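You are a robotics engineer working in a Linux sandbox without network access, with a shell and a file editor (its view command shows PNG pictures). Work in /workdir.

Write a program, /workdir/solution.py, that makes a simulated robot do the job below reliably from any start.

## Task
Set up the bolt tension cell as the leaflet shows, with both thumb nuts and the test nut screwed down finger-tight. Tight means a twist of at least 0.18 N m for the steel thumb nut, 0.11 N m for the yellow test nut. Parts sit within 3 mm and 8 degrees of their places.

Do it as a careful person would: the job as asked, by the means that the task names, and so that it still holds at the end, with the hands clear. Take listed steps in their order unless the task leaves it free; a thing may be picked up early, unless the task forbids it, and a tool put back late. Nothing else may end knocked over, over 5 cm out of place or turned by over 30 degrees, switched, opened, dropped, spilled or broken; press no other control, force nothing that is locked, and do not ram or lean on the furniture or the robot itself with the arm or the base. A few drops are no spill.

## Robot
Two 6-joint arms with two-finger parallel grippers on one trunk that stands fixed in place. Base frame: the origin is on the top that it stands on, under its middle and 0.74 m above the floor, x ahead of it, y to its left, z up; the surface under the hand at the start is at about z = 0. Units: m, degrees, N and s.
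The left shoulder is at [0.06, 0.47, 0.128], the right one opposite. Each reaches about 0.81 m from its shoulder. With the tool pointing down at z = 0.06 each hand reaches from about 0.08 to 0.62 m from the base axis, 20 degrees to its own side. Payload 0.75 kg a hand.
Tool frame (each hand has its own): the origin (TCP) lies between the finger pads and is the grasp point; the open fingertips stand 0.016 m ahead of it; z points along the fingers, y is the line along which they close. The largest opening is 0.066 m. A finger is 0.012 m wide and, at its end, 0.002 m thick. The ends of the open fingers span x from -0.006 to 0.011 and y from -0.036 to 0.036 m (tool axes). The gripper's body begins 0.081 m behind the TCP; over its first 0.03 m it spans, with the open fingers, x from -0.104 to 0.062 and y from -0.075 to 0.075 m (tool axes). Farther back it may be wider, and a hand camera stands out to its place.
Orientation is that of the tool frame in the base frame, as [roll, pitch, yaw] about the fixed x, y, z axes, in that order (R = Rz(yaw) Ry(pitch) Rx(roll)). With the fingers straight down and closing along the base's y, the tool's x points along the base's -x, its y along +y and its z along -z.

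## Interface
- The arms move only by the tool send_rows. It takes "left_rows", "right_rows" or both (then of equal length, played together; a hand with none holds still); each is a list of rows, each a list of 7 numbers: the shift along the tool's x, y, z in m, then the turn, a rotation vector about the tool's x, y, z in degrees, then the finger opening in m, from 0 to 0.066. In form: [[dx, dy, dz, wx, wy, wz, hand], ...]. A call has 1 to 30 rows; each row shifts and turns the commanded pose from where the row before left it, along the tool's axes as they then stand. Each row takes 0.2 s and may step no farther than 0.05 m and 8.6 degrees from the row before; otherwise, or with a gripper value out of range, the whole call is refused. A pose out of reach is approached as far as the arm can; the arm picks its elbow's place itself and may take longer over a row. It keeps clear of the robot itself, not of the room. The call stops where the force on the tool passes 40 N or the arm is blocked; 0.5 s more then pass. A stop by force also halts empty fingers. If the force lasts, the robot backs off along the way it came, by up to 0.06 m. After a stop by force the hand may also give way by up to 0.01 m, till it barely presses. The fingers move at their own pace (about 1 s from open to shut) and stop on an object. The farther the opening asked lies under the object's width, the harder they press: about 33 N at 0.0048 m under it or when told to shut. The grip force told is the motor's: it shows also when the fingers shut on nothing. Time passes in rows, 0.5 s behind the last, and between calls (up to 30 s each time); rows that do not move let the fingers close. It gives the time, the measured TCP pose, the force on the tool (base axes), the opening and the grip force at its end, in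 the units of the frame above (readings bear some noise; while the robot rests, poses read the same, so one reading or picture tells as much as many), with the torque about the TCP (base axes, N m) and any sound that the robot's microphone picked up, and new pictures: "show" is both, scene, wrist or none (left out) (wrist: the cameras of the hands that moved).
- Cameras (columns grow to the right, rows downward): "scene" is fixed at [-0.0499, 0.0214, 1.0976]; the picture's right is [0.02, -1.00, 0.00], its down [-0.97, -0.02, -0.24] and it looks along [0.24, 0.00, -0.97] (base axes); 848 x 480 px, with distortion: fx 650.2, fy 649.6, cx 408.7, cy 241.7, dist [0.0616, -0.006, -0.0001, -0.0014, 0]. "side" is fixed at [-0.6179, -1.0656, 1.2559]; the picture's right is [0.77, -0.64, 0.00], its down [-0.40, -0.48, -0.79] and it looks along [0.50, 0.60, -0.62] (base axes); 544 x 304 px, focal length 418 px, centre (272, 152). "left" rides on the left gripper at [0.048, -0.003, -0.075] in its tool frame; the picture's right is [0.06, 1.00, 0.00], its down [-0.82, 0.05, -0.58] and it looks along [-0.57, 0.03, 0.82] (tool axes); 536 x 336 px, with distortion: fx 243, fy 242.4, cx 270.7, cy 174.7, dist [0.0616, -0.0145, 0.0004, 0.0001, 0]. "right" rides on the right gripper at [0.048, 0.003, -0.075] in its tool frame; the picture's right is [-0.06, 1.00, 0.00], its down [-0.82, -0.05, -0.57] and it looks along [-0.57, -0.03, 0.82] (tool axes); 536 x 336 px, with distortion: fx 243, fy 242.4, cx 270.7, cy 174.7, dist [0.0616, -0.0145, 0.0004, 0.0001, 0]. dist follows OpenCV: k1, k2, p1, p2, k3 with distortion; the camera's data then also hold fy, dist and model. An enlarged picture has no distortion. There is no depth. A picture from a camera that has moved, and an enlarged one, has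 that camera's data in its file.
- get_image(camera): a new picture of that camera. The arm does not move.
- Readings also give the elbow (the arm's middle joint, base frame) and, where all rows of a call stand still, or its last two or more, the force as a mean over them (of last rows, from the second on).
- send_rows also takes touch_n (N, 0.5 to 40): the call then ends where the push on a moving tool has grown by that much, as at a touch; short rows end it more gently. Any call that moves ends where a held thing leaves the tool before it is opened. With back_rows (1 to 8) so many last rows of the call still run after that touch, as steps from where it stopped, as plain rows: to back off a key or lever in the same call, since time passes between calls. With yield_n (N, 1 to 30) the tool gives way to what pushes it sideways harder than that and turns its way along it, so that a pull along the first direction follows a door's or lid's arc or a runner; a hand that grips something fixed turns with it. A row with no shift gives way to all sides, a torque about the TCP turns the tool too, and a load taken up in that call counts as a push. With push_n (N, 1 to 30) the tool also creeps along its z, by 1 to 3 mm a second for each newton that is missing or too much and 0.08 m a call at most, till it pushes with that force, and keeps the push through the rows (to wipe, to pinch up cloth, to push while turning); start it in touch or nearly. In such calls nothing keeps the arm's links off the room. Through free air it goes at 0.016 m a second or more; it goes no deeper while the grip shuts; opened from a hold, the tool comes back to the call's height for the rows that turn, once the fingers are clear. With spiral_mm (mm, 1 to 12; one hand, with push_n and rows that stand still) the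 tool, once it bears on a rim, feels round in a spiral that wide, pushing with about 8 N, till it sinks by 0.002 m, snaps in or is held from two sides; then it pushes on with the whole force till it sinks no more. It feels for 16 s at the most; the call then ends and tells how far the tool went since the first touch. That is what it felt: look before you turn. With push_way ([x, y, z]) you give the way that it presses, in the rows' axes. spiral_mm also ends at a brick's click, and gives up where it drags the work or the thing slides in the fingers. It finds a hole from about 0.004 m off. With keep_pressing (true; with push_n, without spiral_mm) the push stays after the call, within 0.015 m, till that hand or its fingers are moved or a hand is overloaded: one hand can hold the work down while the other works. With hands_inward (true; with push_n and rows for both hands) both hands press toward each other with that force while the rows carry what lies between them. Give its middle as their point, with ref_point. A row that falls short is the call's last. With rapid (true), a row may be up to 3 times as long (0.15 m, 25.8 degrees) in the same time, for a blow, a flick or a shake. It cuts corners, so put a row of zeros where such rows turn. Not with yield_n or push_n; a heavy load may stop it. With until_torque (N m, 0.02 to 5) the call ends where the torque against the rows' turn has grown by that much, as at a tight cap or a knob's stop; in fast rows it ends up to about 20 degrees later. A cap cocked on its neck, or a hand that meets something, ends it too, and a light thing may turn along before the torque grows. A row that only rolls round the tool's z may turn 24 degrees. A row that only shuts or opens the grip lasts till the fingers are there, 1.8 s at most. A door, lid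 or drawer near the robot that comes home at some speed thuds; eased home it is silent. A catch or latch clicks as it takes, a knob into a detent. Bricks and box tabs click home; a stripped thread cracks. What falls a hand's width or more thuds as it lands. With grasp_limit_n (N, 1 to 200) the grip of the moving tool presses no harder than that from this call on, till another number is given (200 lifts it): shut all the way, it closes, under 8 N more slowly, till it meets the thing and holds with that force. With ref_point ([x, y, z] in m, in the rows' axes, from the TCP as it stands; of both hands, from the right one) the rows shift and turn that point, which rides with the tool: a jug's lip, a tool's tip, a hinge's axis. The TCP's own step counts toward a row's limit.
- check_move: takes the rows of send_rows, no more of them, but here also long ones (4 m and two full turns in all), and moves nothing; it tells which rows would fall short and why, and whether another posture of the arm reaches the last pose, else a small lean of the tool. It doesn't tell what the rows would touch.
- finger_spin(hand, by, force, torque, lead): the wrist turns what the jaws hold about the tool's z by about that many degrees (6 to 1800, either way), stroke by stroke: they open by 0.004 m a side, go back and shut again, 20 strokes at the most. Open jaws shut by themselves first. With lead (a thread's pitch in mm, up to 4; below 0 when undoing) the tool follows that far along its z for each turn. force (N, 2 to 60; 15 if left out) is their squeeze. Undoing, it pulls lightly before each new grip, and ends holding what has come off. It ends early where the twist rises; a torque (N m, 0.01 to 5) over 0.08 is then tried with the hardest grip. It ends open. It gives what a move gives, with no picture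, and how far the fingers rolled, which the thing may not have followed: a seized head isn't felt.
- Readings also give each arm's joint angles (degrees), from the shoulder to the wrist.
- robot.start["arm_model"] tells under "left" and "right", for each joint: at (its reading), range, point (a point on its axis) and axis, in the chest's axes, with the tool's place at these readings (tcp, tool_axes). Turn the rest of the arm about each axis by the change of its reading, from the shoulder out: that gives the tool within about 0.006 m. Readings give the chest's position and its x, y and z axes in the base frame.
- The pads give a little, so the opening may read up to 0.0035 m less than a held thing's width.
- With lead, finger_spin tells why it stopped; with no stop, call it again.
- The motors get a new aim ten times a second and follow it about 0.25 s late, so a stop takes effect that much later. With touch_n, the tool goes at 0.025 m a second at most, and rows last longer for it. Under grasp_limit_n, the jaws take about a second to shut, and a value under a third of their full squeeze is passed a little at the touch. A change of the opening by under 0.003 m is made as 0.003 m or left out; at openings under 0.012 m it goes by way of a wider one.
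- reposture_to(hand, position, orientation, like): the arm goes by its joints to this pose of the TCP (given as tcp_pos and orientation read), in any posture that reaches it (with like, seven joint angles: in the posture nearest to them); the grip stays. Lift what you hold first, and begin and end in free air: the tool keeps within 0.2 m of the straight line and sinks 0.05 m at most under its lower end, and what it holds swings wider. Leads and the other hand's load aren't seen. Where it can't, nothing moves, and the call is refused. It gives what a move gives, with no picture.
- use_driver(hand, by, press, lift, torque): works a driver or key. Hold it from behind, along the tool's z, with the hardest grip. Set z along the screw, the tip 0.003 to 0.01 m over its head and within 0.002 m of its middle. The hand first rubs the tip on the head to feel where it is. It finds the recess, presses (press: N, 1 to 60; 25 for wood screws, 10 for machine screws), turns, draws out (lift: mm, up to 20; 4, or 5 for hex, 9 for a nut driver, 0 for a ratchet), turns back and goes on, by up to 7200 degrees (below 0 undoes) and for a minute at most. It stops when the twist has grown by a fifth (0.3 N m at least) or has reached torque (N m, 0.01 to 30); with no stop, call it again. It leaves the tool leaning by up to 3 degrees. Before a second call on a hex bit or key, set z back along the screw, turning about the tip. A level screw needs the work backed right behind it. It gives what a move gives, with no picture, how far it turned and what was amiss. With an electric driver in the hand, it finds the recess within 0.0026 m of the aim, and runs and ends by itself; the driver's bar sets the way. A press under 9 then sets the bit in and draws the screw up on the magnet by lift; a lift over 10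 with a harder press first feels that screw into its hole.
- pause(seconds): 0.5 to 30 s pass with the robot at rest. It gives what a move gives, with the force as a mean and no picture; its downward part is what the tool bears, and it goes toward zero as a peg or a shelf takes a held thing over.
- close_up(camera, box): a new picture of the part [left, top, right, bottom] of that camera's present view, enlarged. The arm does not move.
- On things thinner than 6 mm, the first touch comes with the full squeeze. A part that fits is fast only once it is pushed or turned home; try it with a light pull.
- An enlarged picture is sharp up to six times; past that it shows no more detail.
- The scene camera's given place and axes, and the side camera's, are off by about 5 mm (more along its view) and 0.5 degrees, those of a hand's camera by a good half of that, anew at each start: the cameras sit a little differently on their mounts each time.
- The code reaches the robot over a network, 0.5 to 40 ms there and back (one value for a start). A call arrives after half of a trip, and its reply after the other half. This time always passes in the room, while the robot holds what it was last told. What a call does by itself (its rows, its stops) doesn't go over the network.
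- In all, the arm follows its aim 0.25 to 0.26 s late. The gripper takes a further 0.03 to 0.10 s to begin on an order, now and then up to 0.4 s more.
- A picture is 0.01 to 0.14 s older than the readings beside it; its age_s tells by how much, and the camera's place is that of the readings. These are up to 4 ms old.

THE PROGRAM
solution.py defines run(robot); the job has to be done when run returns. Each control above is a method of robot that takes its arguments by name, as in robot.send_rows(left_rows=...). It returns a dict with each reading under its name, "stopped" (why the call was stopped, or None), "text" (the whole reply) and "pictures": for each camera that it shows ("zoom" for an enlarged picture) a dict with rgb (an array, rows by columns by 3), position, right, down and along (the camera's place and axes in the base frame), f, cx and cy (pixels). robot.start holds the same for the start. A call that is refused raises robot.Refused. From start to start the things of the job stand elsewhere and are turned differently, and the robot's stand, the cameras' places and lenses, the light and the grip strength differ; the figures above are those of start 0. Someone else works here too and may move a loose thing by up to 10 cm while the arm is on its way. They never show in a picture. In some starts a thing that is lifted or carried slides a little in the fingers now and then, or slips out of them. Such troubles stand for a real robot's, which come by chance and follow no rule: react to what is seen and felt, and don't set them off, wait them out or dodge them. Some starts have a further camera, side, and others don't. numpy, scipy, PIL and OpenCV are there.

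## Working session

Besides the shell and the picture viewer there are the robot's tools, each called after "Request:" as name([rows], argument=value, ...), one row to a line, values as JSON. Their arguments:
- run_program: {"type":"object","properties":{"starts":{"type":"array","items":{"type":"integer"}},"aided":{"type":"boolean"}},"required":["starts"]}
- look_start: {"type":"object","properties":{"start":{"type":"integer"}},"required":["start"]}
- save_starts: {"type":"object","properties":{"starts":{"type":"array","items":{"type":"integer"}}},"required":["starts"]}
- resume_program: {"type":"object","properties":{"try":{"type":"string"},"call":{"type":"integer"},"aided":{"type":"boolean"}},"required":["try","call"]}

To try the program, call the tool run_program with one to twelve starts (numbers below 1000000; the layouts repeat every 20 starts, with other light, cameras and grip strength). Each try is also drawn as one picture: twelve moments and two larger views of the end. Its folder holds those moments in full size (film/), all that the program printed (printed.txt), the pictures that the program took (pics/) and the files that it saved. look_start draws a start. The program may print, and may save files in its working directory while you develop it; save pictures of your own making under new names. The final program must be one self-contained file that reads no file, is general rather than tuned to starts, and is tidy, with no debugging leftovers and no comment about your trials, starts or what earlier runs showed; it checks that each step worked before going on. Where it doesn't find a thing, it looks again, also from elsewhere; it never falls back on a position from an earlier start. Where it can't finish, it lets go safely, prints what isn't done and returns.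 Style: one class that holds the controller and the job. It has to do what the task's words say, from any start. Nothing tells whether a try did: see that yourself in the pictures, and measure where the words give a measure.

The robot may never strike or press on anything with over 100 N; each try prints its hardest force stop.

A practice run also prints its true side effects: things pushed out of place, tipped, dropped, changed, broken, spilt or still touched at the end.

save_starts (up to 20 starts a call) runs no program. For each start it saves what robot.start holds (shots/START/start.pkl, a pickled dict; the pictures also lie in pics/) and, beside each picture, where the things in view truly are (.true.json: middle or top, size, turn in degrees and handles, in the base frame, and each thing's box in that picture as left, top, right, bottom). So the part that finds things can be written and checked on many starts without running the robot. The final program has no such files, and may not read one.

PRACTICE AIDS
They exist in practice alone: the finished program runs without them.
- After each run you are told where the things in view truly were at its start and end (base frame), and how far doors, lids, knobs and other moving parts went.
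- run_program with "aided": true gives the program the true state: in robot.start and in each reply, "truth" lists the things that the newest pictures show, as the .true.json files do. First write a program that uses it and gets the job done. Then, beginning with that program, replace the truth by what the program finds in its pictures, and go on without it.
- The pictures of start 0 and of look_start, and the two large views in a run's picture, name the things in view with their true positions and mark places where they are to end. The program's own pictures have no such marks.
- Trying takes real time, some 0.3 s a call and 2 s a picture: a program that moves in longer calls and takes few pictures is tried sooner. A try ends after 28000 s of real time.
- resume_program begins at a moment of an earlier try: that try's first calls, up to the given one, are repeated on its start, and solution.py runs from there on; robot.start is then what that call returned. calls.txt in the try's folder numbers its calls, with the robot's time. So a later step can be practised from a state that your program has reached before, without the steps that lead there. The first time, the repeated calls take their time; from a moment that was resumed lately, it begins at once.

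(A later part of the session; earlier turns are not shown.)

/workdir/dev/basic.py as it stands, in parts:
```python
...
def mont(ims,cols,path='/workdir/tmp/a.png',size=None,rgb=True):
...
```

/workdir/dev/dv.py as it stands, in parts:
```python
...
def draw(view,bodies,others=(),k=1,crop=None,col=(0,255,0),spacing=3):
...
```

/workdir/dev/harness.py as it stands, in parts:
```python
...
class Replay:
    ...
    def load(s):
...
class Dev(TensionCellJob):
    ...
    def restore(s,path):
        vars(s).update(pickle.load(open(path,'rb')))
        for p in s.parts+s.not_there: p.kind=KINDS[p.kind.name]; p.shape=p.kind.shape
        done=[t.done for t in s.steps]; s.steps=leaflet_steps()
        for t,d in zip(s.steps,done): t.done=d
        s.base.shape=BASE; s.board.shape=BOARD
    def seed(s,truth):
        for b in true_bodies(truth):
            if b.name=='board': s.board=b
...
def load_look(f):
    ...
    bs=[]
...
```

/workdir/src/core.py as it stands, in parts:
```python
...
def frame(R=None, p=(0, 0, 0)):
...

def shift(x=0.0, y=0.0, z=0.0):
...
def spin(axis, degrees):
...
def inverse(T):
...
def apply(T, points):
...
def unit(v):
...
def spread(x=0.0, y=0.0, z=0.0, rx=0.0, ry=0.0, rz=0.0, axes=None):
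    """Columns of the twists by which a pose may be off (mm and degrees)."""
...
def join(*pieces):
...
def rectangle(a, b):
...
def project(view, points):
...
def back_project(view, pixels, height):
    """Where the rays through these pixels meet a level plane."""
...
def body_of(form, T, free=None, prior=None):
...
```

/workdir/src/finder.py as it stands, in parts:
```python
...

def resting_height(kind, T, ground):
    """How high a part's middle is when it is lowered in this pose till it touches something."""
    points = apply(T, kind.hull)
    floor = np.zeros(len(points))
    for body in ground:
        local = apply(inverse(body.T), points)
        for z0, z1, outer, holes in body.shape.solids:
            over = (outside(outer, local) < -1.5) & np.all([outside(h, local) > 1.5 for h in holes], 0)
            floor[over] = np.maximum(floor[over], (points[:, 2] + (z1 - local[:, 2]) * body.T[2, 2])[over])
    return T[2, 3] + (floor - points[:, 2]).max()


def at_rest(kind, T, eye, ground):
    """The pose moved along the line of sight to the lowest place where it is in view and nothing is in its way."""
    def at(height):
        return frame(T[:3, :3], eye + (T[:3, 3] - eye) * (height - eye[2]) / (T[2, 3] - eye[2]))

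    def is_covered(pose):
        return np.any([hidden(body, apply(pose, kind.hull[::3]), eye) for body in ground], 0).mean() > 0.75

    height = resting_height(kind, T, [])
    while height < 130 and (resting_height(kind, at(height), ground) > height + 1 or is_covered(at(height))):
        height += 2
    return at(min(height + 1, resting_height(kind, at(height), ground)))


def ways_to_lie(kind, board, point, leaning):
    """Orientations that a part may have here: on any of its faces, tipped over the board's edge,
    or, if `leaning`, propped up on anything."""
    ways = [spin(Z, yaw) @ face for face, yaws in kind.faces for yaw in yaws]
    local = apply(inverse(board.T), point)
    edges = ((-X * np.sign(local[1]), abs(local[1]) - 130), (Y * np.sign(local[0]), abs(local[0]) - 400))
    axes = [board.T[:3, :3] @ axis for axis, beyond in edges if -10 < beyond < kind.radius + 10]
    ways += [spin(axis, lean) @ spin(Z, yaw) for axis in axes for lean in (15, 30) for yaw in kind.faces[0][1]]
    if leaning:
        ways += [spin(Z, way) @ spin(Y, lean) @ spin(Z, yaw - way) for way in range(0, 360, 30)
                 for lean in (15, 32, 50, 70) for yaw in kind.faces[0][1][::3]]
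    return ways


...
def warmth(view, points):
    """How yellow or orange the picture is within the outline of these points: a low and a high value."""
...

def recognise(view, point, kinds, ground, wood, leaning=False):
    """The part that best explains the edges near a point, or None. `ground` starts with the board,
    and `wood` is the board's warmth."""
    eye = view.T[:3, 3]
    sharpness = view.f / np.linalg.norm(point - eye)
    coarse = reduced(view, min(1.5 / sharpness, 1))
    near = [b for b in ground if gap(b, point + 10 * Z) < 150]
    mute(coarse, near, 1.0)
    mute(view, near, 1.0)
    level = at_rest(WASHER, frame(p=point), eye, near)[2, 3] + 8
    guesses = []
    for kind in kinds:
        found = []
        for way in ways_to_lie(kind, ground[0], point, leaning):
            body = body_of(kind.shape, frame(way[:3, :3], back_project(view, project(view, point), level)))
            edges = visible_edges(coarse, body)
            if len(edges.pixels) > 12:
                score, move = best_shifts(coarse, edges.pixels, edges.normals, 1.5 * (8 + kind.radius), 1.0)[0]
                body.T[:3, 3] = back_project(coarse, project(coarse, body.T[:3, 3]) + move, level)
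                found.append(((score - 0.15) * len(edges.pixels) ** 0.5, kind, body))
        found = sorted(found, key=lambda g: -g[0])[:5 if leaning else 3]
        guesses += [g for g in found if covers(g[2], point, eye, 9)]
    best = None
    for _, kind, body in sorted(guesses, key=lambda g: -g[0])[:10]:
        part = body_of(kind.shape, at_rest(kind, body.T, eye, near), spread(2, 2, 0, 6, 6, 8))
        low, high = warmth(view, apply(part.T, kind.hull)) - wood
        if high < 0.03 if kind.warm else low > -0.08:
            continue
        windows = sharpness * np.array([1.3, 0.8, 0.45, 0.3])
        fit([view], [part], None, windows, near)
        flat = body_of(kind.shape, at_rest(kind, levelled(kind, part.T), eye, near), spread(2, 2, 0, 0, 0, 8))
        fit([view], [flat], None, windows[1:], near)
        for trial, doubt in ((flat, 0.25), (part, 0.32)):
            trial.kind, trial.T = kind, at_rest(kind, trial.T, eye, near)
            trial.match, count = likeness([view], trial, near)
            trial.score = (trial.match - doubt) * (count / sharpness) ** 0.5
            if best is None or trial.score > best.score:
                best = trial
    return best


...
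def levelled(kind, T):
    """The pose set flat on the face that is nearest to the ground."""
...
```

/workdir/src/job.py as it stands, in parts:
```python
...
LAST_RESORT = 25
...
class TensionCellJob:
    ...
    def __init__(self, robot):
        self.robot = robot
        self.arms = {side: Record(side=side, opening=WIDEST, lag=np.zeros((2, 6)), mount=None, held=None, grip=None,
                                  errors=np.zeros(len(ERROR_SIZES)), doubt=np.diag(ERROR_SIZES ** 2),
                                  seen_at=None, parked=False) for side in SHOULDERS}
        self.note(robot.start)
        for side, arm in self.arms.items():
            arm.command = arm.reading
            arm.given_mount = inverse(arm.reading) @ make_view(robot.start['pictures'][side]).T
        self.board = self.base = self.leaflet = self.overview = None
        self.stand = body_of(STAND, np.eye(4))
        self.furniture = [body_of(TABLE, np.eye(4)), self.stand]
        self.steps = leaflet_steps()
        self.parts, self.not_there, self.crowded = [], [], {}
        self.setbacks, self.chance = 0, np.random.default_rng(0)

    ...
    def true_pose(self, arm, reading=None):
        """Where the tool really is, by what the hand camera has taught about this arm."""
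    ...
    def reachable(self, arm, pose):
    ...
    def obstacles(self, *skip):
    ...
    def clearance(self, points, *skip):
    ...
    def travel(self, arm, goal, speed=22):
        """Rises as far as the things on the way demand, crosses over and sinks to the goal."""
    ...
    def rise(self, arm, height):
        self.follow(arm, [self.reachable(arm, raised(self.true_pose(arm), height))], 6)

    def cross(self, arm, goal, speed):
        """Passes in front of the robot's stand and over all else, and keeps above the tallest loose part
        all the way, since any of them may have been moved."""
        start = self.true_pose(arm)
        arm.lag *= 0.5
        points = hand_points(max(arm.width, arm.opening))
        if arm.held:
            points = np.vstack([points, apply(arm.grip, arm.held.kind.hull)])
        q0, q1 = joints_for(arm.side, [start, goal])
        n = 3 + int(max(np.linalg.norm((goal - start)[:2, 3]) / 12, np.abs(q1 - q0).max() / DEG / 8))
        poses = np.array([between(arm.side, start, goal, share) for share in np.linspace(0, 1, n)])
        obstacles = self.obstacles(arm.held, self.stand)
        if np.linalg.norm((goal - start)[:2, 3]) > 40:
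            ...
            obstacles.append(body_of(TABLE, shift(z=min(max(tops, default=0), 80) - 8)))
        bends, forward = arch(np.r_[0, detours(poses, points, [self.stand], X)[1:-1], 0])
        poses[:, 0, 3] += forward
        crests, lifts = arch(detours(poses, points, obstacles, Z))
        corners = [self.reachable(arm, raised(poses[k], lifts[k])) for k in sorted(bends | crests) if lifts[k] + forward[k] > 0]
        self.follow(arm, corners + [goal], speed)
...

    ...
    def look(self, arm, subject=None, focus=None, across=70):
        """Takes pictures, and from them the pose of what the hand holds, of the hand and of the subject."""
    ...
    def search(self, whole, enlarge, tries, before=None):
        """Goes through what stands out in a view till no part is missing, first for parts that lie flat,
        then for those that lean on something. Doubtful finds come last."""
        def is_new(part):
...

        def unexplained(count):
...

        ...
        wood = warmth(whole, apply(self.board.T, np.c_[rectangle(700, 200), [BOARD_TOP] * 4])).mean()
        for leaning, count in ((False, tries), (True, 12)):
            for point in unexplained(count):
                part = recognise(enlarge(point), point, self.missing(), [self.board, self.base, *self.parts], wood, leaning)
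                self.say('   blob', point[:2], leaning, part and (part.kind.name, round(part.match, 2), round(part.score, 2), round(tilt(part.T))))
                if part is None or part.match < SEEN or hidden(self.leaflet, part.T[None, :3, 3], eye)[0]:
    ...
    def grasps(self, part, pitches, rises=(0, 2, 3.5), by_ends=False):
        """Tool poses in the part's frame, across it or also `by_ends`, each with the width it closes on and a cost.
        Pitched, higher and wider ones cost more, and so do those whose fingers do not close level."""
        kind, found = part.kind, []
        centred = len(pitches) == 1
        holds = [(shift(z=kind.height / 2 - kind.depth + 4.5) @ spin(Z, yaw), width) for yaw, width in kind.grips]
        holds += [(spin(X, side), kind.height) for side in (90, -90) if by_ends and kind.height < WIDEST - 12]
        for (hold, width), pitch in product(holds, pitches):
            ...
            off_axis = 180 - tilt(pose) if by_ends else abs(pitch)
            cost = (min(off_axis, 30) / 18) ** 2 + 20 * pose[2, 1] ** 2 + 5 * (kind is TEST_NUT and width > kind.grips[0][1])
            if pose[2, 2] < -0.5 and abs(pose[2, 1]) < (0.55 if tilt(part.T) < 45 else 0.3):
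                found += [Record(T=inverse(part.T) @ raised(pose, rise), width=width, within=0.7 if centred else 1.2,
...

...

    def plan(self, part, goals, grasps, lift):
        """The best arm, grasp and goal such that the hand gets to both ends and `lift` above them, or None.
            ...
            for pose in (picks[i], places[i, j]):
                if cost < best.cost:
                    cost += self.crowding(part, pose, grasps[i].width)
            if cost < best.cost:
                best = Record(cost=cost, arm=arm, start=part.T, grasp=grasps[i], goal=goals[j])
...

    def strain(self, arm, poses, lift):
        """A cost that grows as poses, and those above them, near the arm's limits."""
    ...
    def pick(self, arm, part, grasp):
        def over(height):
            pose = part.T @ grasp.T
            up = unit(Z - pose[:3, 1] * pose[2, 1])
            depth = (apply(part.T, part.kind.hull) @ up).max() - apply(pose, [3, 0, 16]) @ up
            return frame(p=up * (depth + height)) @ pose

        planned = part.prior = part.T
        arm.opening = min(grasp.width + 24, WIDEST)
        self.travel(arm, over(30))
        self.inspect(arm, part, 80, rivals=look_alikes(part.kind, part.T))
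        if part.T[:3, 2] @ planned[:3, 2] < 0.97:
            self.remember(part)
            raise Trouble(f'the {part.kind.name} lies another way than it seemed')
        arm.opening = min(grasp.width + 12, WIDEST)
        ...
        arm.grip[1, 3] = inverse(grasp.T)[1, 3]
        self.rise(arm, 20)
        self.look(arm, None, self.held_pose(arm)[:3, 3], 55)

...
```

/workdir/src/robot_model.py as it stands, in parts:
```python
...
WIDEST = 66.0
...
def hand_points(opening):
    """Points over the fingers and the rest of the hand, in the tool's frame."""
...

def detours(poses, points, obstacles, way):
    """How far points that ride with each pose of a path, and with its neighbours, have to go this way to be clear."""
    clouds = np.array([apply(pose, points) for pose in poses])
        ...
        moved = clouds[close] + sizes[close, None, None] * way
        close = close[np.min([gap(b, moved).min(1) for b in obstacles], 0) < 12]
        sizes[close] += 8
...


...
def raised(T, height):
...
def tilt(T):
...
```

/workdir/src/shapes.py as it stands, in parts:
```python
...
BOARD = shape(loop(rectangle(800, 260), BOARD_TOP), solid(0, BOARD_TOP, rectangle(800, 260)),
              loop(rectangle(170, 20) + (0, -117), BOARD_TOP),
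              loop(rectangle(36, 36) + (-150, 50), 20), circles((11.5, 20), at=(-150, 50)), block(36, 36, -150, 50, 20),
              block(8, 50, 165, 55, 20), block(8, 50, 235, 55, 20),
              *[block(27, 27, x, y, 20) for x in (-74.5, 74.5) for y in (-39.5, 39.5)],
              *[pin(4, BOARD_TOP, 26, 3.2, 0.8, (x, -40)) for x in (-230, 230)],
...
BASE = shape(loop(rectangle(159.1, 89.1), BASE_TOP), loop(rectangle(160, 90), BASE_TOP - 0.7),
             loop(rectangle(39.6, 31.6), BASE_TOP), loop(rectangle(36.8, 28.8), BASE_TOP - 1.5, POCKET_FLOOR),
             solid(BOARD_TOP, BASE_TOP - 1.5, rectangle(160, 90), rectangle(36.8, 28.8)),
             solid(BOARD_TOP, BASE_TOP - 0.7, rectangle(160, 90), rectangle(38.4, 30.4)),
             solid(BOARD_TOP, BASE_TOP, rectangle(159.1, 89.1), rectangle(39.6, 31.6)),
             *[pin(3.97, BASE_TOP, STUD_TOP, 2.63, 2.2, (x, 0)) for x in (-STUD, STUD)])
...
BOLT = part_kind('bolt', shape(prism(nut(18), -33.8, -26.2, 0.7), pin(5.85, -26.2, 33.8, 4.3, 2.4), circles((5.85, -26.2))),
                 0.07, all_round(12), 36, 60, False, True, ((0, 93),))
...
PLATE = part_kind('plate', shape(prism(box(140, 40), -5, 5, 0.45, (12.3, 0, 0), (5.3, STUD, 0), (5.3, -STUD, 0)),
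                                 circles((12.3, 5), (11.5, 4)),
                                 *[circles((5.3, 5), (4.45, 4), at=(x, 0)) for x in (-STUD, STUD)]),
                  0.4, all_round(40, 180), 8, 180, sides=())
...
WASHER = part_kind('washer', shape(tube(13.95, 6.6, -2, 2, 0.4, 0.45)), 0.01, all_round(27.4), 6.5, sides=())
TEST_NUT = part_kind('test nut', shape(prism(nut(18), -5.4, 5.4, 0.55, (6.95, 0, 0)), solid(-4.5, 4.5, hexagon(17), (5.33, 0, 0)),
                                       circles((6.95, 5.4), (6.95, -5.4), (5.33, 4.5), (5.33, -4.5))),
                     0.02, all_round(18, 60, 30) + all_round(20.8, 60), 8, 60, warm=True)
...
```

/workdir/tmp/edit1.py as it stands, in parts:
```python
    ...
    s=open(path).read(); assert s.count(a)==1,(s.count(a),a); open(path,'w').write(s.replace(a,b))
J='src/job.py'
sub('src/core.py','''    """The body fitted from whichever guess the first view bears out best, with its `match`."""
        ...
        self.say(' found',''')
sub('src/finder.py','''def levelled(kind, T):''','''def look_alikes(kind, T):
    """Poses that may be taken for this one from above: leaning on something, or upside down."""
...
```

View /workdir/tmp/a.png

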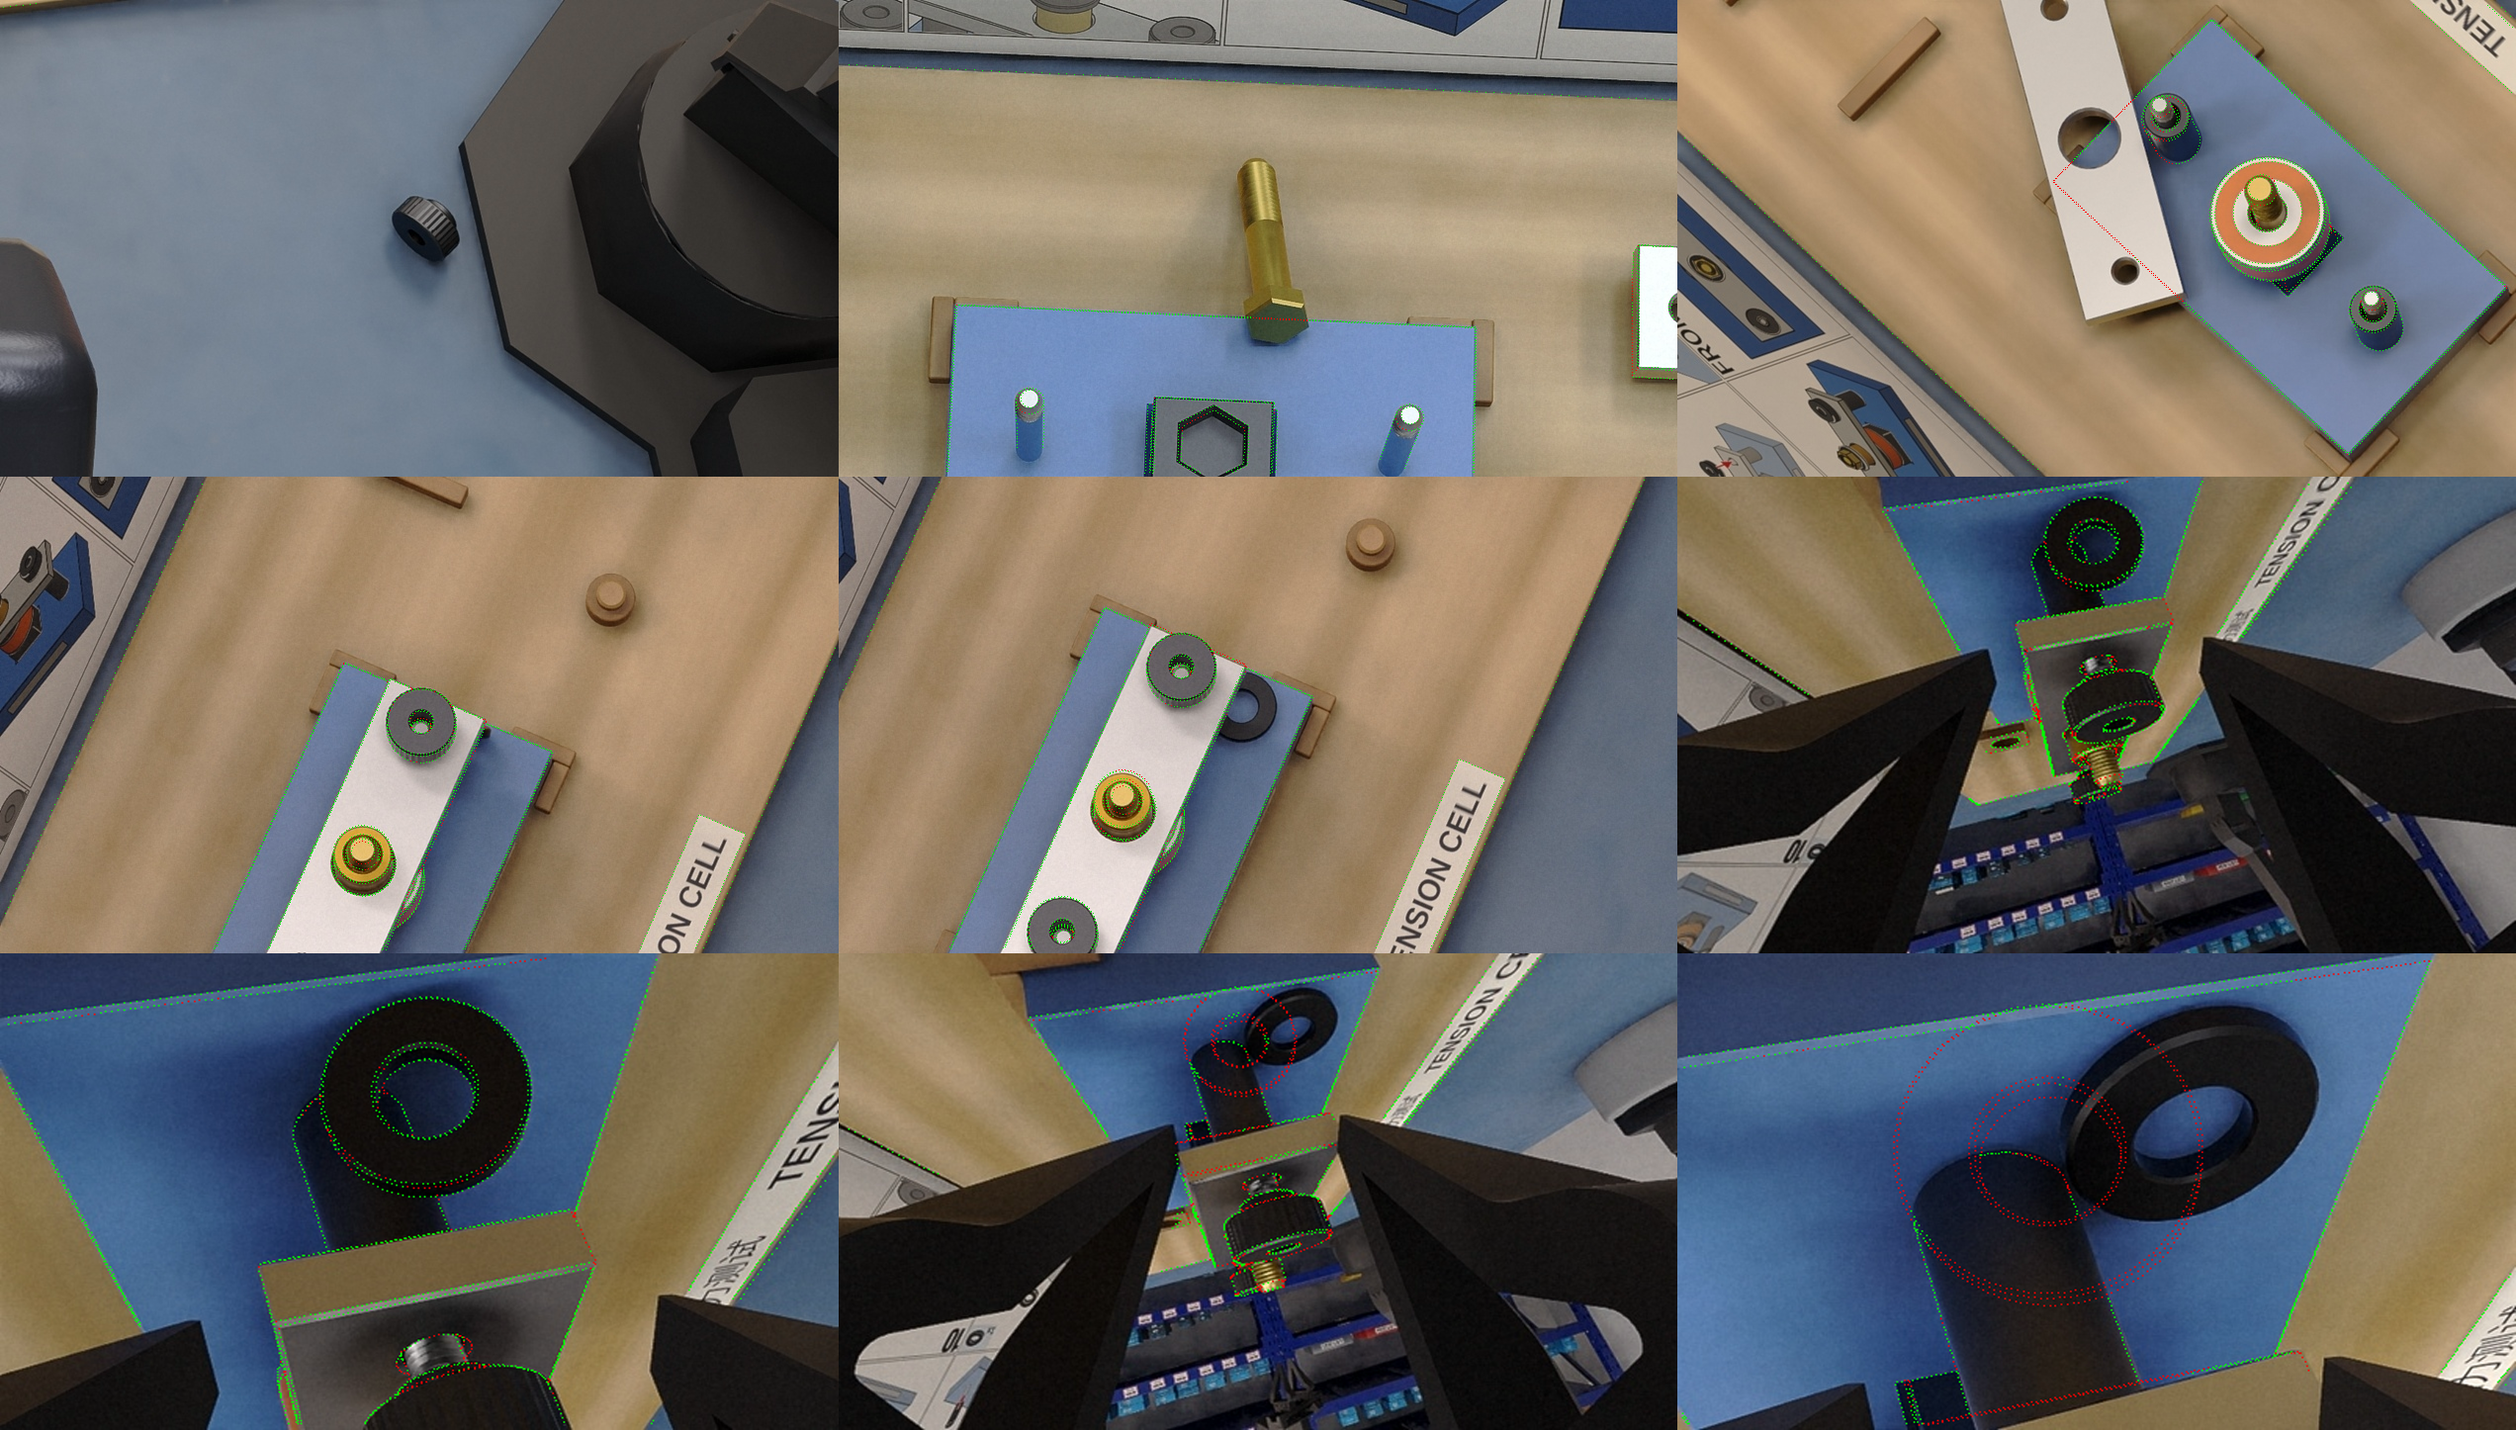

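```bash
cd /workdir; cat > tmp/t24.py <<'E'
from harness import *
for n in (835,836):
    nm,k,r=pickle.load(open(f'runs/024_start140/log/{n:04d}.pkl','rb')); print(nm,len(k.get('right_rows',[]))); print('\n'.join(l for l in r['text'].splitlines() if 'left_' not in l)[:1200])
r=Replay('024_start140'); j=Dev(r); j.restore('runs/024_start140/log/state_0836.pkl'); a=j.arms['right']
print(a.command,'\n',a.reading, a.q/DEG)
for T in (a.command,a.reading,j.true_pose(a)):
    P=apply(T,hand_points(40)); g=gap(j.stand,P); print(g.min(),hand_points(40)[g.argmin()],P[g.argmin()])
print(a.errors)
E
./py tmp/t24.py; sed -n '/^\[13[7-9]\]/,/^\[160\]/p' runs/024_start142/say.txt | cut -c1-150 | head -40; grep "True" runs/024_start142/say.txt | head -14 | cut -c1-150
```

```text
send_rows 30
time: 1140.9
right_tcp_pos: [0.1502, -0.4089, 0.1011]
right_orientation: [-179.7, -28.5, -94.3]
right_contact_force: [0.8, -0.6, 1.8]
right_moment: [-0.06, 0.06, 0.03]
right_grip_width: 0.0499
right_grip_force: 0.0
right_joint angles: [58.4, -26.0, 0.0, 145.4, -12.9, 86.4, -23.7]
right_elbow: [0.0191, -0.5361, 0.424]
right hand out of reach, approached as far as the arm can: row 29 (row 29: the arm would meet the robot's body; short by 0.004 m and 2.0 degrees)
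right joints allow a turn about the tool's z of: [0.0, -80.0]
chest position: [0.0, 0.0, 0.1282]
chest axes: [[1.0, 0.0, 0.0], [0.0, 1.0, 0.0], [0.0, 0.0, 1.0]]
send_rows 15
time: 1141.6
right_tcp_pos: [0.1501, -0.4088, 0.101]
right_orientation: [-179.7, -28.5, -94.2]
right_contact_force: [0.6, -0.3, 1.7]
right_moment: [-0.09, 0.02, -0.01]
right_grip_width: 0.0499
right_grip_force: 0.1
right_joint angles: [58.4, -26.0, 0.0, 145.4, -12.9, 86.4, -23.7]
right_elbow: [0.0191, -0.5361, 0.424]
right hand out of reach, approached as far as the arm can: row 1 (row 1: the arm would meet the robot's body; short by 0.01 m and 4.0 degrees)
right joints allow a turn about the tool's z of: [0.0, -80.0]
chest position: [0.0, 0.0, 0.1282]
chest axes: [[1.0, 0.0, 0.0], [0.0, 1.0, 0.0], [0.0, 0.0, 1.0]]
[[   0.46   -0.83    0.32   49.62]
 [  -0.66   -0.56   -0.51 -333.12]
 [   0.6     0.03   -0.8    66.83]
 [   0.      0.      0.      1.  ]] 
 [[  -0.06   -1.     -0.03  150.1 ]
 [  -0.88    0.07   -0.48 -408.8 ]
 [   0.48   -0.     -0.88  101.  ]
 [   0.      0.      0.      1.  ]] [ 58.45 -25.98 145.32 -12.96  86.38 -23.64]
37.31502529246441 [ -2.5 -20.   15.6] [  69.99 -328.23   52.32]
12.473817391232657 [ 17.1  43.6 -29.4] [ 106.38 -406.7   134.8 ]
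21.87092884602616 [ 20.88  53.68 -50.4 ] [ 113.93 -400.63  154.13]
[ 0.57  0.35  0.45 -1.95  0.49  0.48 -0.18  0.1  -0.17 -0.21 -0.04 -0.32 -0.56  0.09 -0.21 14.72  2.27  0.66  0.5   0.32 -0.48 -0.07 -0.19 -0.11]
[137] !! recover  None
[137] == checkpoint recover t 224.2 cpu 59
[142]   look left 0.81 1665 [ 0.13  0.21 -0.39 -0.08  0.18  0.  ] [0.1  0.11 0.09 0.06 0.04 0.03]
[142]   in the cell 0.09 [312.63  67.13  78.93]
[144] board [312.84  66.22   0.  ] (0.794127783226297, 864)
[145]    still sleeve 0.92
[146]    still bush 0.8
[147]    still thumb nut 0.8
[148]    still sleeve 0.92
[149]    still thumb nut 0.81
[150]    still washer 0.89
[151]    still plate 0.87
[152]    still test nut 0.82
[153]    still ring 0.82
[154]    blob [310.    65.99] False None
[155]    blob [363.99  47.99] False ('bolt', 0.28, np.float64(0.27), 93)
[156]    blob [389.99  51.99] False ('bolt', 0.3, np.float64(0.45), 93)
[157]    blob [268.   343.96] False None
[158]    blob [441.98 119.99] False None
[159]    blob [417.99 119.99] False None
[160]    blob [429.98 455.95] False ('bolt', 0.02, np.float64(-2.13), 93)
[209]    blob [310.    65.99] True None
[210]    blob [363.99  47.99] True ('bolt', 0.29, np.float64(0.38), 93)
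[211]    blob [389.99  51.99] True ('bolt', 0.29, np.float64(0.39), 93)
[212]    blob [268.   343.96] True None
[213]    blob [441.98 119.99] True None
[214]    blob [417.99 119.99] True None
[215]    blob [429.98 455.95] True ('bolt', 0.0, np.float64(-2.31), 0)
[216]    blob [ 232.01 -347.96] True ('bolt', 0.22, np.float64(-0.27), 93)
[217]    blob [196.01  85.99] True None
[218]    blob [465.98 115.99] True None
[219]    blob [268.   2.] True ('bolt', 0.08, np.float64(-1.65), 93)
[220]    blob [192.01 453.95] True None
[227]    blob [363.99  69.99] True None
[228]    blob [391.99  75.99] True None
```

```bash
cd /workdir; n=$(grep -n "DROP bolt" runs/024_start140/say.txt | cut -d: -f1); sed -n "$n,490p" runs/024_start140/say.txt | grep -v "still\|creep" | grep -v "blob.*None\|blob.*, 0\.[012]\|blob.*-0\.\|blob.*0\.0," | head -50 | cut -c1-200; cat dev/scn.py; cat tmp/t6.py
```

```text
[128] ## DROP bolt [334.71 -18.28 103.42] 10 14
[131] !! recover  None
[131] == checkpoint recover t 229.7 cpu 62
[136]   look left 0.85 1824 [ 0.14 -0.15 -0.2  -0.01  0.17  0.03] [0.1  0.14 0.1  0.07 0.04 0.03]
[136]   in the cell 0.17 [320.88 -33.26  75.22]
[138] board [321.49 -34.78   0.  ] (0.741954510907117, 659)
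[148]    blob [359.99  41.99] False ('bolt', 0.39, np.float64(1.32), 93)
[202]    blob [359.99  41.99] True ('bolt', 0.39, np.float64(1.35), 93)
[216]   look right 0.76 890 [-0.54  0.32  0.12  0.11 -0.17 -0.06] [0.24 0.29 0.22 0.09 0.08 0.05]
[226]   look right 0.8 946 [-0.33 -0.41  0.69  0.2   0.01  0.03] [0.22 0.2  0.18 0.06 0.09 0.04]
[235]   look left 0.83 558 [ 0.14 -0.52  0.21 -0.12  0.04  0.09] [0.34 0.23 0.17 0.04 0.11 0.05]
[244]    blob [280.    43.99] True ('bolt', 0.32, np.float64(0.0), 84)
[249]   look left 0.82 770 [ 0.16 -0.04  0.16 -0.04  0.07 -0.01] [0.27 0.24 0.19 0.06 0.09 0.04]
[260]   look right 0.87 890 [-0.16  0.38 -0.24  0.04 -0.05  0.01] [0.33 0.26 0.16 0.05 0.09 0.06]
[262]    blob [ 258.01 -441.95] False ('bolt', 0.4, np.float64(0.35), 100)
[270]   look right 0.88 716 [-0.25  0.43  0.37  0.01  0.06  0.01] [0.31 0.34 0.24 0.07 0.11 0.06]
[281]   look left 0.81 304 [ 0.02  0.07  0.35 -0.09  0.07  0.05] [0.49 0.44 0.28 0.1  0.13 0.08]
[292]    blob [284.  36.] True ('bolt', 0.34, np.float64(0.2), 85)
[295]   look left 0.84 507 [-0.05  0.16 -0.12  0.08 -0.06 -0.  ] [0.48 0.48 0.25 0.12 0.14 0.1 ]
[300]    blob [361.99  34.  ] True ('bolt', 0.36, np.float64(0.35), 51)
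[306]   look right 0.82 565 [-0.39  0.17  0.4   0.22  0.02 -0.09] [0.45 0.52 0.3  0.11 0.11 0.08]
[316]   look right 0.83 525 [-0.25  0.04  0.18 -0.07 -0.01 -0.01] [0.62 0.6  0.4  0.13 0.16 0.1 ]
[322] !! recover  None
[322] == checkpoint recover t 430.6 cpu 190
[327] board [321.41 -34.66   0.  ] (0.7424456868635333, 659)
[337]    blob [355.99  51.99] False ('bolt', 0.38, np.float64(1.23), 93)
[338]    blob [ 244.01 -445.95] False ('bolt', 0.35, np.float64(0.3), 97)
[391]    blob [355.99  51.99] True ('bolt', 0.44, np.float64(1.24), 97)
[402]  found bolt [345.54  63.61  40.24] 97 0.44
[402] plan bolt move left 4.65 [-42.43  19.9  110.83 -62.67  34.21 -97.13] [-53.18  22.42 111.55 -84.57  40.3  118.99] [246.41  -4.6   49.8 ]
[406]   look left 0.63 1455 [ 0.38 -0.29 -0.02  0.41 -0.38  0.36] [0.06 0.07 0.09 0.06 0.04 0.03]
[406]   inspect bolt 0.6 [ 2.96 -1.94 -3.25 -6.09 -6.41 -3.1 ]
[406]   rival 0.13 -2.7 7.6 122
[406]  found bolt [349.29  64.86  33.06] 111 0.44
[406] !! recover  None
[406] == checkpoint recover t 498.4 cpu 234
[411] board [321.52 -34.65   0.  ] (0.742442610165911, 659)
[421] plan bolt move left 0.67 [-56.6   29.17  84.37   5.94  60.1   26.1 ] [-63.25  35.57  77.46 -12.96  83.86  11.  ] [216.35  55.37  23.58]
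[425]   look left 0.72 1596 [-0.13  0.24 -0.54 -0.06  0.01 -0.09] [0.08 0.06 0.08 0.04 0.04 0.03]
[425]   inspect bolt 0.58 [ 0.   -0.01 -0.03 -0.04  0.02 -0.02]
[425]   rival 0.59 7.8 7.5 119
[428]   look left 0.71 1157 [-0.2   0.07  0.34  0.18 -0.01  0.05] [0.08 0.06 0.09 0.04 0.05 0.03]
[428]   inspect bolt 0.54 [ 0.    0.06 -0.08 -0.9  -0.42  0.08]
[430]  grasp miss [-0.37 -0.95  0.07  0.49 -0.22  0.18]
[431]  width 10.9 12
[434]   held 0.5 [-0.66  0.02  0.91  1.57 -0.23  0.6 ]
[434]   look left 0.74 408 [-0.23  0.53  0.07  0.07 -0.1  -0.01] [0.11 0.09 0.25 0.06 0.1  0.05]
[437]   held 0.57 [-1.01  0.05  0.44  3.16  2.09  0.86]
[437]   look left 0.84 35 [-0.47  0.05  0.31  0.06  0.11  0.23] [0.26 0.75 0.6  0.27 0.25 0.17]
[443]   look left 0.73 687 [ 0.37 -0.   -0.    0.33 -0.1  -0.05] [0.3  0.18 0.36 0.16 0.22 0.08]
from harness import *
def scene_data(run):
    L=[pickle.load(open(f,'rb')) for f in sorted(glob.glob(f'/workdir/runs/{run}/log/[0-9]*.pkl'))]
    start=L[0][2]; truth=true_bodies(start['truth'])
    whole=[r['pictures']['scene'] for n,k,r in L if n=='get_image'][0]
    zs=[r['pictures']['zoom'] for n,k,r in L if n=='close_up']
    return start,truth,whole,zs[:6],list(zip([b for b in truth if b.name!='board'],zs[6:]))
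from scn import *
from finder import *
import sys
def setup(whole):
    v=make_view(whole); T=search_board(v)
    board=body_of(BOARD,T,spread(8,8,0,0,0,1.5))
    fit([v],[board],None,(4,2.5))
    cam=body_of(None,v.T,spread(5,5,8,.5,.5,.5))
    both=body_of(shape(vars(BOARD),vars(BASE)),board.T,spread(30,30,0,0,0,3))
    fit([v],[both],cam,(3,1.8,1.1,.8))
    return v,body_of(BOARD,both.T),body_of(BASE,both.T)
if __name__=='__main__':
  ims=[]
  for st in map(int,sys.argv[1:]):
    start,truth,whole,tiles,zs=scene_data(f'016_start{st}')
    v,board,base=setup(whole)
    leaf=body_of(LEAFLET,board.T@LEAFLET_ON_BOARD,spread(8,20,0,2,0,1.5,board.T)); fit([v],[leaf],None,(10,6,3,1.5))
    print(st,'leaf',difference(leaf.T,leaf.prior)*K,agreement([v],[leaf]))
    tb=[b for b in truth if b.name=='board'][0]; fix=board.T@inverse(tb.T)
    wood=np.mean(warmth(v,apply(board.T,np.c_[rectangle(700,200),[12]*4])))
    for b,z in zs:
        if b.name=='base': continue
        t0=time.time()
        zv=make_view(z); zv.T=v.T
        p=back_project(v,project(v,apply(fix,b.T[:3,3])),12)+[4,-3,0]
        r=recognise(zv,p,list(KINDS.values()),[board,base],wood)
        if r is None: print('  ',b.name,'NONE'); ims.append(draw(zv,[],crop=(project(zv,p),80),k=1)); continue
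        print('  ',b.name.ljust(10),'OK ' if r.kind.name==b.name else '!!!',r.kind.name.ljust(10),'match %.2f score %.2f tilt %3.0f'%(r.match,r.score,tilt(r.T)),(r.T[:3,3]-apply(fix,b.T[:3,3])),warmth(zv,apply(r.T,r.kind.hull))-wood,'%.1fs'%(time.time()-t0))
        ims.append(draw(zv,[r],crop=(project(zv,p),80),k=1))
  mont(ims,11)
```

```bash
cd /workdir; cat > tmp/t19.py <<'E'
from harness import *
for run,n in (('024_start153',350),):
    r=Replay(run); j=Dev(r); j.say=lambda *a:None; j.restore(f'/workdir/runs/{run}/log/state_{n:04d}.pkl')
    part=j.not_there.pop(); j.parts.append(part); j.setbacks=0
    print(run,'\n',inverse(j.base.T)@part.T,j.board.T[:3,3],j.leaflet.T[:3,3])
    for along in (0,-8,8,-15,15,-22,22,-30,30,-40,40):
      res=[]
      for g in j.grasps(part,range(-60,61,10),(0,2,3.5)):
        pose=part.T@shift(along)@g.T; hp=hand_points(g.width+12); P=apply(pose,hp)
        gs=[(gap(b,P).min(),k,hp[gap(b,P).argmin()]) for k,b in enumerate(j.obstacles(part))]
        m=min(gs,key=lambda x:x[0]); st=[round(float(j.strain(a,pose,45)),1) for a in j.arms.values()]
        if min(st)<99: res.append((m[0],m[1],m[2],g.width,pose[:3,2],pose[:3,0],st))
      print(along)
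      for x in sorted(res,key=lambda x:-x[0])[:1]: print('   ',round(x[0],1),*x[1:])
E
./py tmp/t19.py; grep -n "found plate" runs/024_start153/say.txt | head -4
```

```text
024_start153 
 [[-0.86 -0.52 -0.   78.34]
 [ 0.52 -0.86 -0.   23.36]
 [ 0.   -0.    1.   39.  ]
 [ 0.    0.    0.    1.  ]] [305.02 -37.85   0.  ] [442.45 -38.17   1.  ]
0
    -5.4 6 [-4.72 30.88  9.6 ] 40 [ 0.26  0.43 -0.87] [-0.44 -0.74 -0.5 ] [inf, 2.1]
-8
    2.0 6 [-2.5 28.  15.6] 40 [ 0.26  0.43 -0.87] [-0.44 -0.74 -0.5 ] [inf, 2.2]
8
    -6.9 6 [ 2.68 30.88  9.6 ] 40 [ 0.26  0.43 -0.87] [-0.44 -0.74 -0.5 ] [inf, 2.0]
-15
    4.2 3 [ 9.  28.  15.6] 40 [ 0.09  0.15 -0.98] [-0.51 -0.85 -0.17] [inf, 0.0]
15
    -5.9 6 [ -3.61 -29.44  12.6 ] 40 [-0.33 -0.55 -0.77] [ 0.39  0.66 -0.64] [2.1, inf]
-22
    5.2 3 [ 3.25 28.   15.6 ] 40 [ 0.09  0.15 -0.98] [-0.51 -0.85 -0.17] [inf, 0.0]
22
    -3.4 12 [-13.26  59.68 -50.4 ] 40 [-0.18 -0.29 -0.94] [-0.48 -0.81  0.34] [inf, 0.8]
-30
    8.0 3 [-2.5 28.  15.6] 40 [ 0.26  0.43 -0.87] [-0.44 -0.74 -0.5 ] [inf, 2.5]
30
    -1.0 12 [-20.09  59.68 -50.4 ] 40 [ 0. -0. -1.] [-0.51 -0.86 -0.  ] [inf, 0.0]
-40
    12.9 3 [-3.61 29.44 12.6 ] 40 [ 0.26  0.43 -0.87] [-0.44 -0.74 -0.5 ] [inf, 2.8]
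40
    -0.6 13 [ -6.13  41.44 -12.4 ] 40 [ 0.09  0.15 -0.98] [-0.51 -0.85 -0.17] [inf, 0.0]
13:[12]  found plate [ 360.95 -237.5    25.  ] 0 0.9
327:[350]  found plate [ 328.72 -116.08   39.  ] 0 0.82
341:[361]  found plate [ 328.72 -116.09   39.  ] 0 0.82
355:[372]  found plate [ 328.72 -116.09   39.  ] 0 0.82
```

```bash
cd /workdir; cat > tmp/edit2.py <<'E'
def sub(path,a,b,n=1):
    s=open(path).read(); assert s.count(a)==n,(s.count(a),a); open(path,'w').write(s.replace(a,b))
J='src/job.py'; F='src/finder.py'; R='src/robot_model.py'
# under an overhang
sub(F,'''def resting_height(kind, T, ground):
    """How high a part's middle is when it is lowered in this pose till it touches something."""''',
'''def resting_height(kind, T, ground, under=False):
    """How high a part's middle is when it is lowered in this pose till it touches something.
    It comes from above all things, unless it may lie `under` them."""''')
sub(F,'''            floor[over] = np.maximum(floor[over], (points[:, 2] + (z1 - local[:, 2]) * body.T[2, 2])[over])
''','''            if not under or z0 < local[:, 2].max():
                floor[over] = np.maximum(floor[over], (points[:, 2] + (z1 - local[:, 2]) * body.T[2, 2])[over])
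''')
sub(F,"def at_rest(kind, T, eye, ground):","def at_rest(kind, T, eye, ground, under):")
sub(F,"resting_height(kind, at(height), ground)","resting_height(kind, at(height), ground, under)",2)
sub(F,"eye, near)[2, 3] + 8","eye, near, awkward)[2, 3] + 8")
sub(F,"at_rest(kind, body.T, eye, near)","at_rest(kind, body.T, eye, near, awkward)")
sub(F,"        flat = body_of(kind.shape, at_rest(kind, levelled(kind, part.T), eye, near), spread(2, 2, 0, 0, 0, 8))","        flat = body_of(kind.shape, at_rest(kind, levelled(kind, part.T), eye, near, awkward), spread(2, 2, 0, 0, 0, 8))")
sub(F,"at_rest(kind, trial.T, eye, near)","at_rest(kind, trial.T, eye, near, awkward)")
sub(F,'''def recognise(view, point, kinds, ground, wood, leaning=False):
    """The part that best explains the edges near a point, or None. `ground` starts with the board,
    and `wood` is the board's warmth."""''','''def recognise(view, point, kinds, ground, wood, awkward=False):
    """The part that best explains the edges near a point, or None. `ground` starts with the board, and `wood`
    is the board's warmth. An `awkward` part may also lean on something or lie under it."""''')
sub(F,"ways_to_lie(kind, ground[0], point, leaning):","ways_to_lie(kind, ground[0], point, awkward):")
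sub(F,"[:5 if leaning else 3]","[:5 if awkward else 3]")
sub(F,'''        ways += [spin(Z, way) @ spin(Y, lean) @ spin(Z, yaw - way) for way in range(0, 360, 30)
                 for lean in (15, 32, 50, 70) for yaw in kind.faces[0][1][::3]]
''','''        leans = (15, 32, 50, 70) if kind.flips else (15, 32, 50, 70, 112, 135, 160)
        ways += [spin(Z, way) @ spin(Y, lean) @ spin(Z, yaw - way) for way in range(0, 360, 12 if kind is BOLT else 30)
                 for lean in leans for yaw in kind.faces[0][1][::5 if kind is BOLT else 3]]
''')
sub(J,"then for those that lean on something. Doubtful","then for those in awkward places. Doubtful")
sub(J,"for leaning, count in","for awkward, count in")
sub(J,"*self.parts], wood, leaning)","*self.parts], wood, awkward)")
sub(J,"point[:2], leaning, part","point[:2], awkward, part")
# margin from the stand
sub(R,'''def detours(poses, points, obstacles, way):
    """How far points that ride with each pose of a path, and with its neighbours, have to go this way to be clear."""''',
'''def detours(poses, points, obstacles, way, margin):
    """How far points that ride with each pose of a path, and with its neighbours, have to go this way to be clear."""''')
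sub(R,"for b in obstacles], 0) < 12]","for b in obstacles], 0) < margin]")
sub(J,"[self.stand], X)[1:-1]","[self.stand], X, 40)[1:-1]")
sub(J,"obstacles, Z))","obstacles, Z, 12))")
# off-centre grips of the plate
sub(J,'''        """Tool poses in the part's frame, across it or also `by_ends`, each with the width it closes on and a cost.
        Pitched, higher and wider ones cost more, and so do those whose fingers do not close level."""''',
'''        """Tool poses in the part's frame, across it or also `by_ends`, each with the width it closes on and a cost.
        Pitched, higher, wider and off-centre ones cost more, and so do those whose fingers do not close level."""''')
sub(J,'''        holds = [(shift(z=kind.height / 2 - kind.depth + 4.5) @ spin(Z, yaw), width) for yaw, width in kind.grips]
''','''        holds = [(shift(x, 0, kind.height / 2 - kind.depth + 4.5) @ spin(Z, yaw), width)
                 for yaw, width in kind.grips for x in ((0, -8, 8, -14, 14) if kind is PLATE else (0,))]
''')
sub(J,'''            cost = (min(off_axis, 30) / 18) ** 2 + 20 * pose[2, 1] ** 2 + 5 * (kind is TEST_NUT and width > kind.grips[0][1])
''','''            cost = ((min(off_axis, 30) / 18) ** 2 + 20 * pose[2, 1] ** 2 + abs(hold[0, 3])
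                    + 5 * (kind is TEST_NUT and width > kind.grips[0][1]))
''')
# way out
sub(J,'''    def plan(self, part, goals, grasps, lift):''','''    def way_out(self, part, pose, width):
        """The way on which the hand can come to a pose and take the part away, per mm of height:
        straight up or, where another part is overhead, back along the fingers. None if both are barred."""
        points = np.vstack([apply(pose, hand_points(min(width + 12, WIDEST))), apply(part.T, part.kind.hull)])
        for way in (Z, pose[:3, 2] / pose[2, 2]):
            path = np.array([15 * way, 25 * way, 25 * way + 15 * Z, 25 * way + 30 * Z])
            if self.clearance(points + path[:, None], part) > -1.5:
                return way
        return None

    def plan(self, part, goals, grasps, lift):''')
sub(J,'''            if cost < best.cost:
                best = Record(cost=cost, arm=arm, start=part.T, grasp=grasps[i], goal=goals[j])
''','''            if cost < best.cost and self.way_out(part, picks[i], grasps[i].width) is None:
                cost += 2 * LAST_RESORT
            if cost < best.cost:
                best = Record(cost=cost, arm=arm, start=part.T, grasp=grasps[i], goal=goals[j])
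''')
sub(J,'''            up = unit(Z - pose[:3, 1] * pose[2, 1])
''','''            up = unit(way - pose[:3, 1] * (way @ pose[:3, 1]))
''')
sub(J,'''        planned = part.prior = part.T
        arm.opening = min(grasp.width + 24, WIDEST)
        self.travel(arm, over(30))
''','''        planned = part.prior = part.T
        way = self.way_out(part, planned @ grasp.T, grasp.width)
        way = Z if way is None else way
        arm.opening = min(grasp.width + 24, WIDEST)
        self.travel(arm, over(30))
        arm.way_out = way
''')
sub(J,'''        self.rise(arm, 20)
        self.look(arm, None, self.held_pose''','''        self.rise(arm, 23)
        self.look(arm, None, self.held_pose''')
sub(J,"[self.reachable(arm, raised(self.true_pose(arm), height))], 6)","[self.reachable(arm, frame(p=height * arm.way_out) @ self.true_pose(arm))], 6)")
sub(J,'''        arm.lag *= 0.5
''','''        arm.lag, arm.way_out = arm.lag / 2, Z
''')
sub(J,"seen_at=None, parked=False)","seen_at=None, parked=False, way_out=Z)")
sub('dev/harness.py',"        s.base.shape=BASE; s.board.shape=BOARD\n","        s.base.shape=BASE; s.board.shape=BOARD\n        for a in s.arms.values(): a.way_out=Z\n")
E
./py tmp/edit2.py
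cat > tmp/t25.py <<'E'
from harness import *
ims=[]
for run,st,n,pt,kind in (('024_start142',137,210,(364,48,12),BOLT),('024_start142',137,211,(390,52,12),BOLT),('024_start140',131,202,(360,42,12),BOLT),('024_start156',689,696,None,WASHER),('023_start125',678,757,(306,-46,12),WASHER)):
    j=Dev(Replay(run)); j.restore(f'runs/{run}/log/state_{st:04d}.pkl')
    r,vs,bs=load_look(f'runs/{run}/log/look_{n:04d}.pkl'); v=vs[0]
    pt=back_project(v,v.size/2,12) if pt is None else np.array(pt,float)
    wood=warmth(j.overview,apply(j.board.T,np.c_[rectangle(700,200),[12]*4])).mean()
    for awk in (False,True):
        v.cache={}; t0=time.time(); p=recognise(v,pt,[kind],bs,wood,awk)
        print(run,awk,p and (round(p.match,2),round(p.score,2),p.T[:3,3],round(tilt(p.T))),'%.1fs'%(time.time()-t0))
    v.cache={}; ims.append(draw(v,[p],bs,crop=(project(v,p.T[:3,3]),130),k=2))
mont(ims,3)
E
./py tmp/t25.py
```

```text
024_start142 False (0.28, np.float64(0.31), array([382.79,  52.67,  41.58]), 93) 0.7s
024_start142 True (0.63, np.float64(2.87), array([382.35,  51.45,  31.24]), 116) 3.4s
024_start142 False (0.29, np.float64(0.35), array([382.54,  52.64,  41.58]), 93) 0.7s
024_start142 True (0.61, np.float64(2.74), array([382.32,  51.45,  31.27]), 117) 3.3s
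024_start140 False (0.38, np.float64(1.25), array([344.88,  64.03,  41.58]), 93) 0.8s
024_start140 True (0.52, np.float64(1.91), array([349.29,  64.52,  31.23]), 116) 3.4s
024_start156 False (0.48, np.float64(2.34), array([286.26, -89.18,  82.92]), 0) 0.6s
024_start156 True (0.74, np.float64(4.02), array([290.53, -99.55,  36.  ]), 0) 1.3s
023_start125 False (0.46, np.float64(2.27), array([299.29, -50.01,  95.  ]), 0) 0.7s
023_start125 True (0.53, np.float64(2.84), array([301.45, -48.8 ,  82.96]), 0) 2.2s
```

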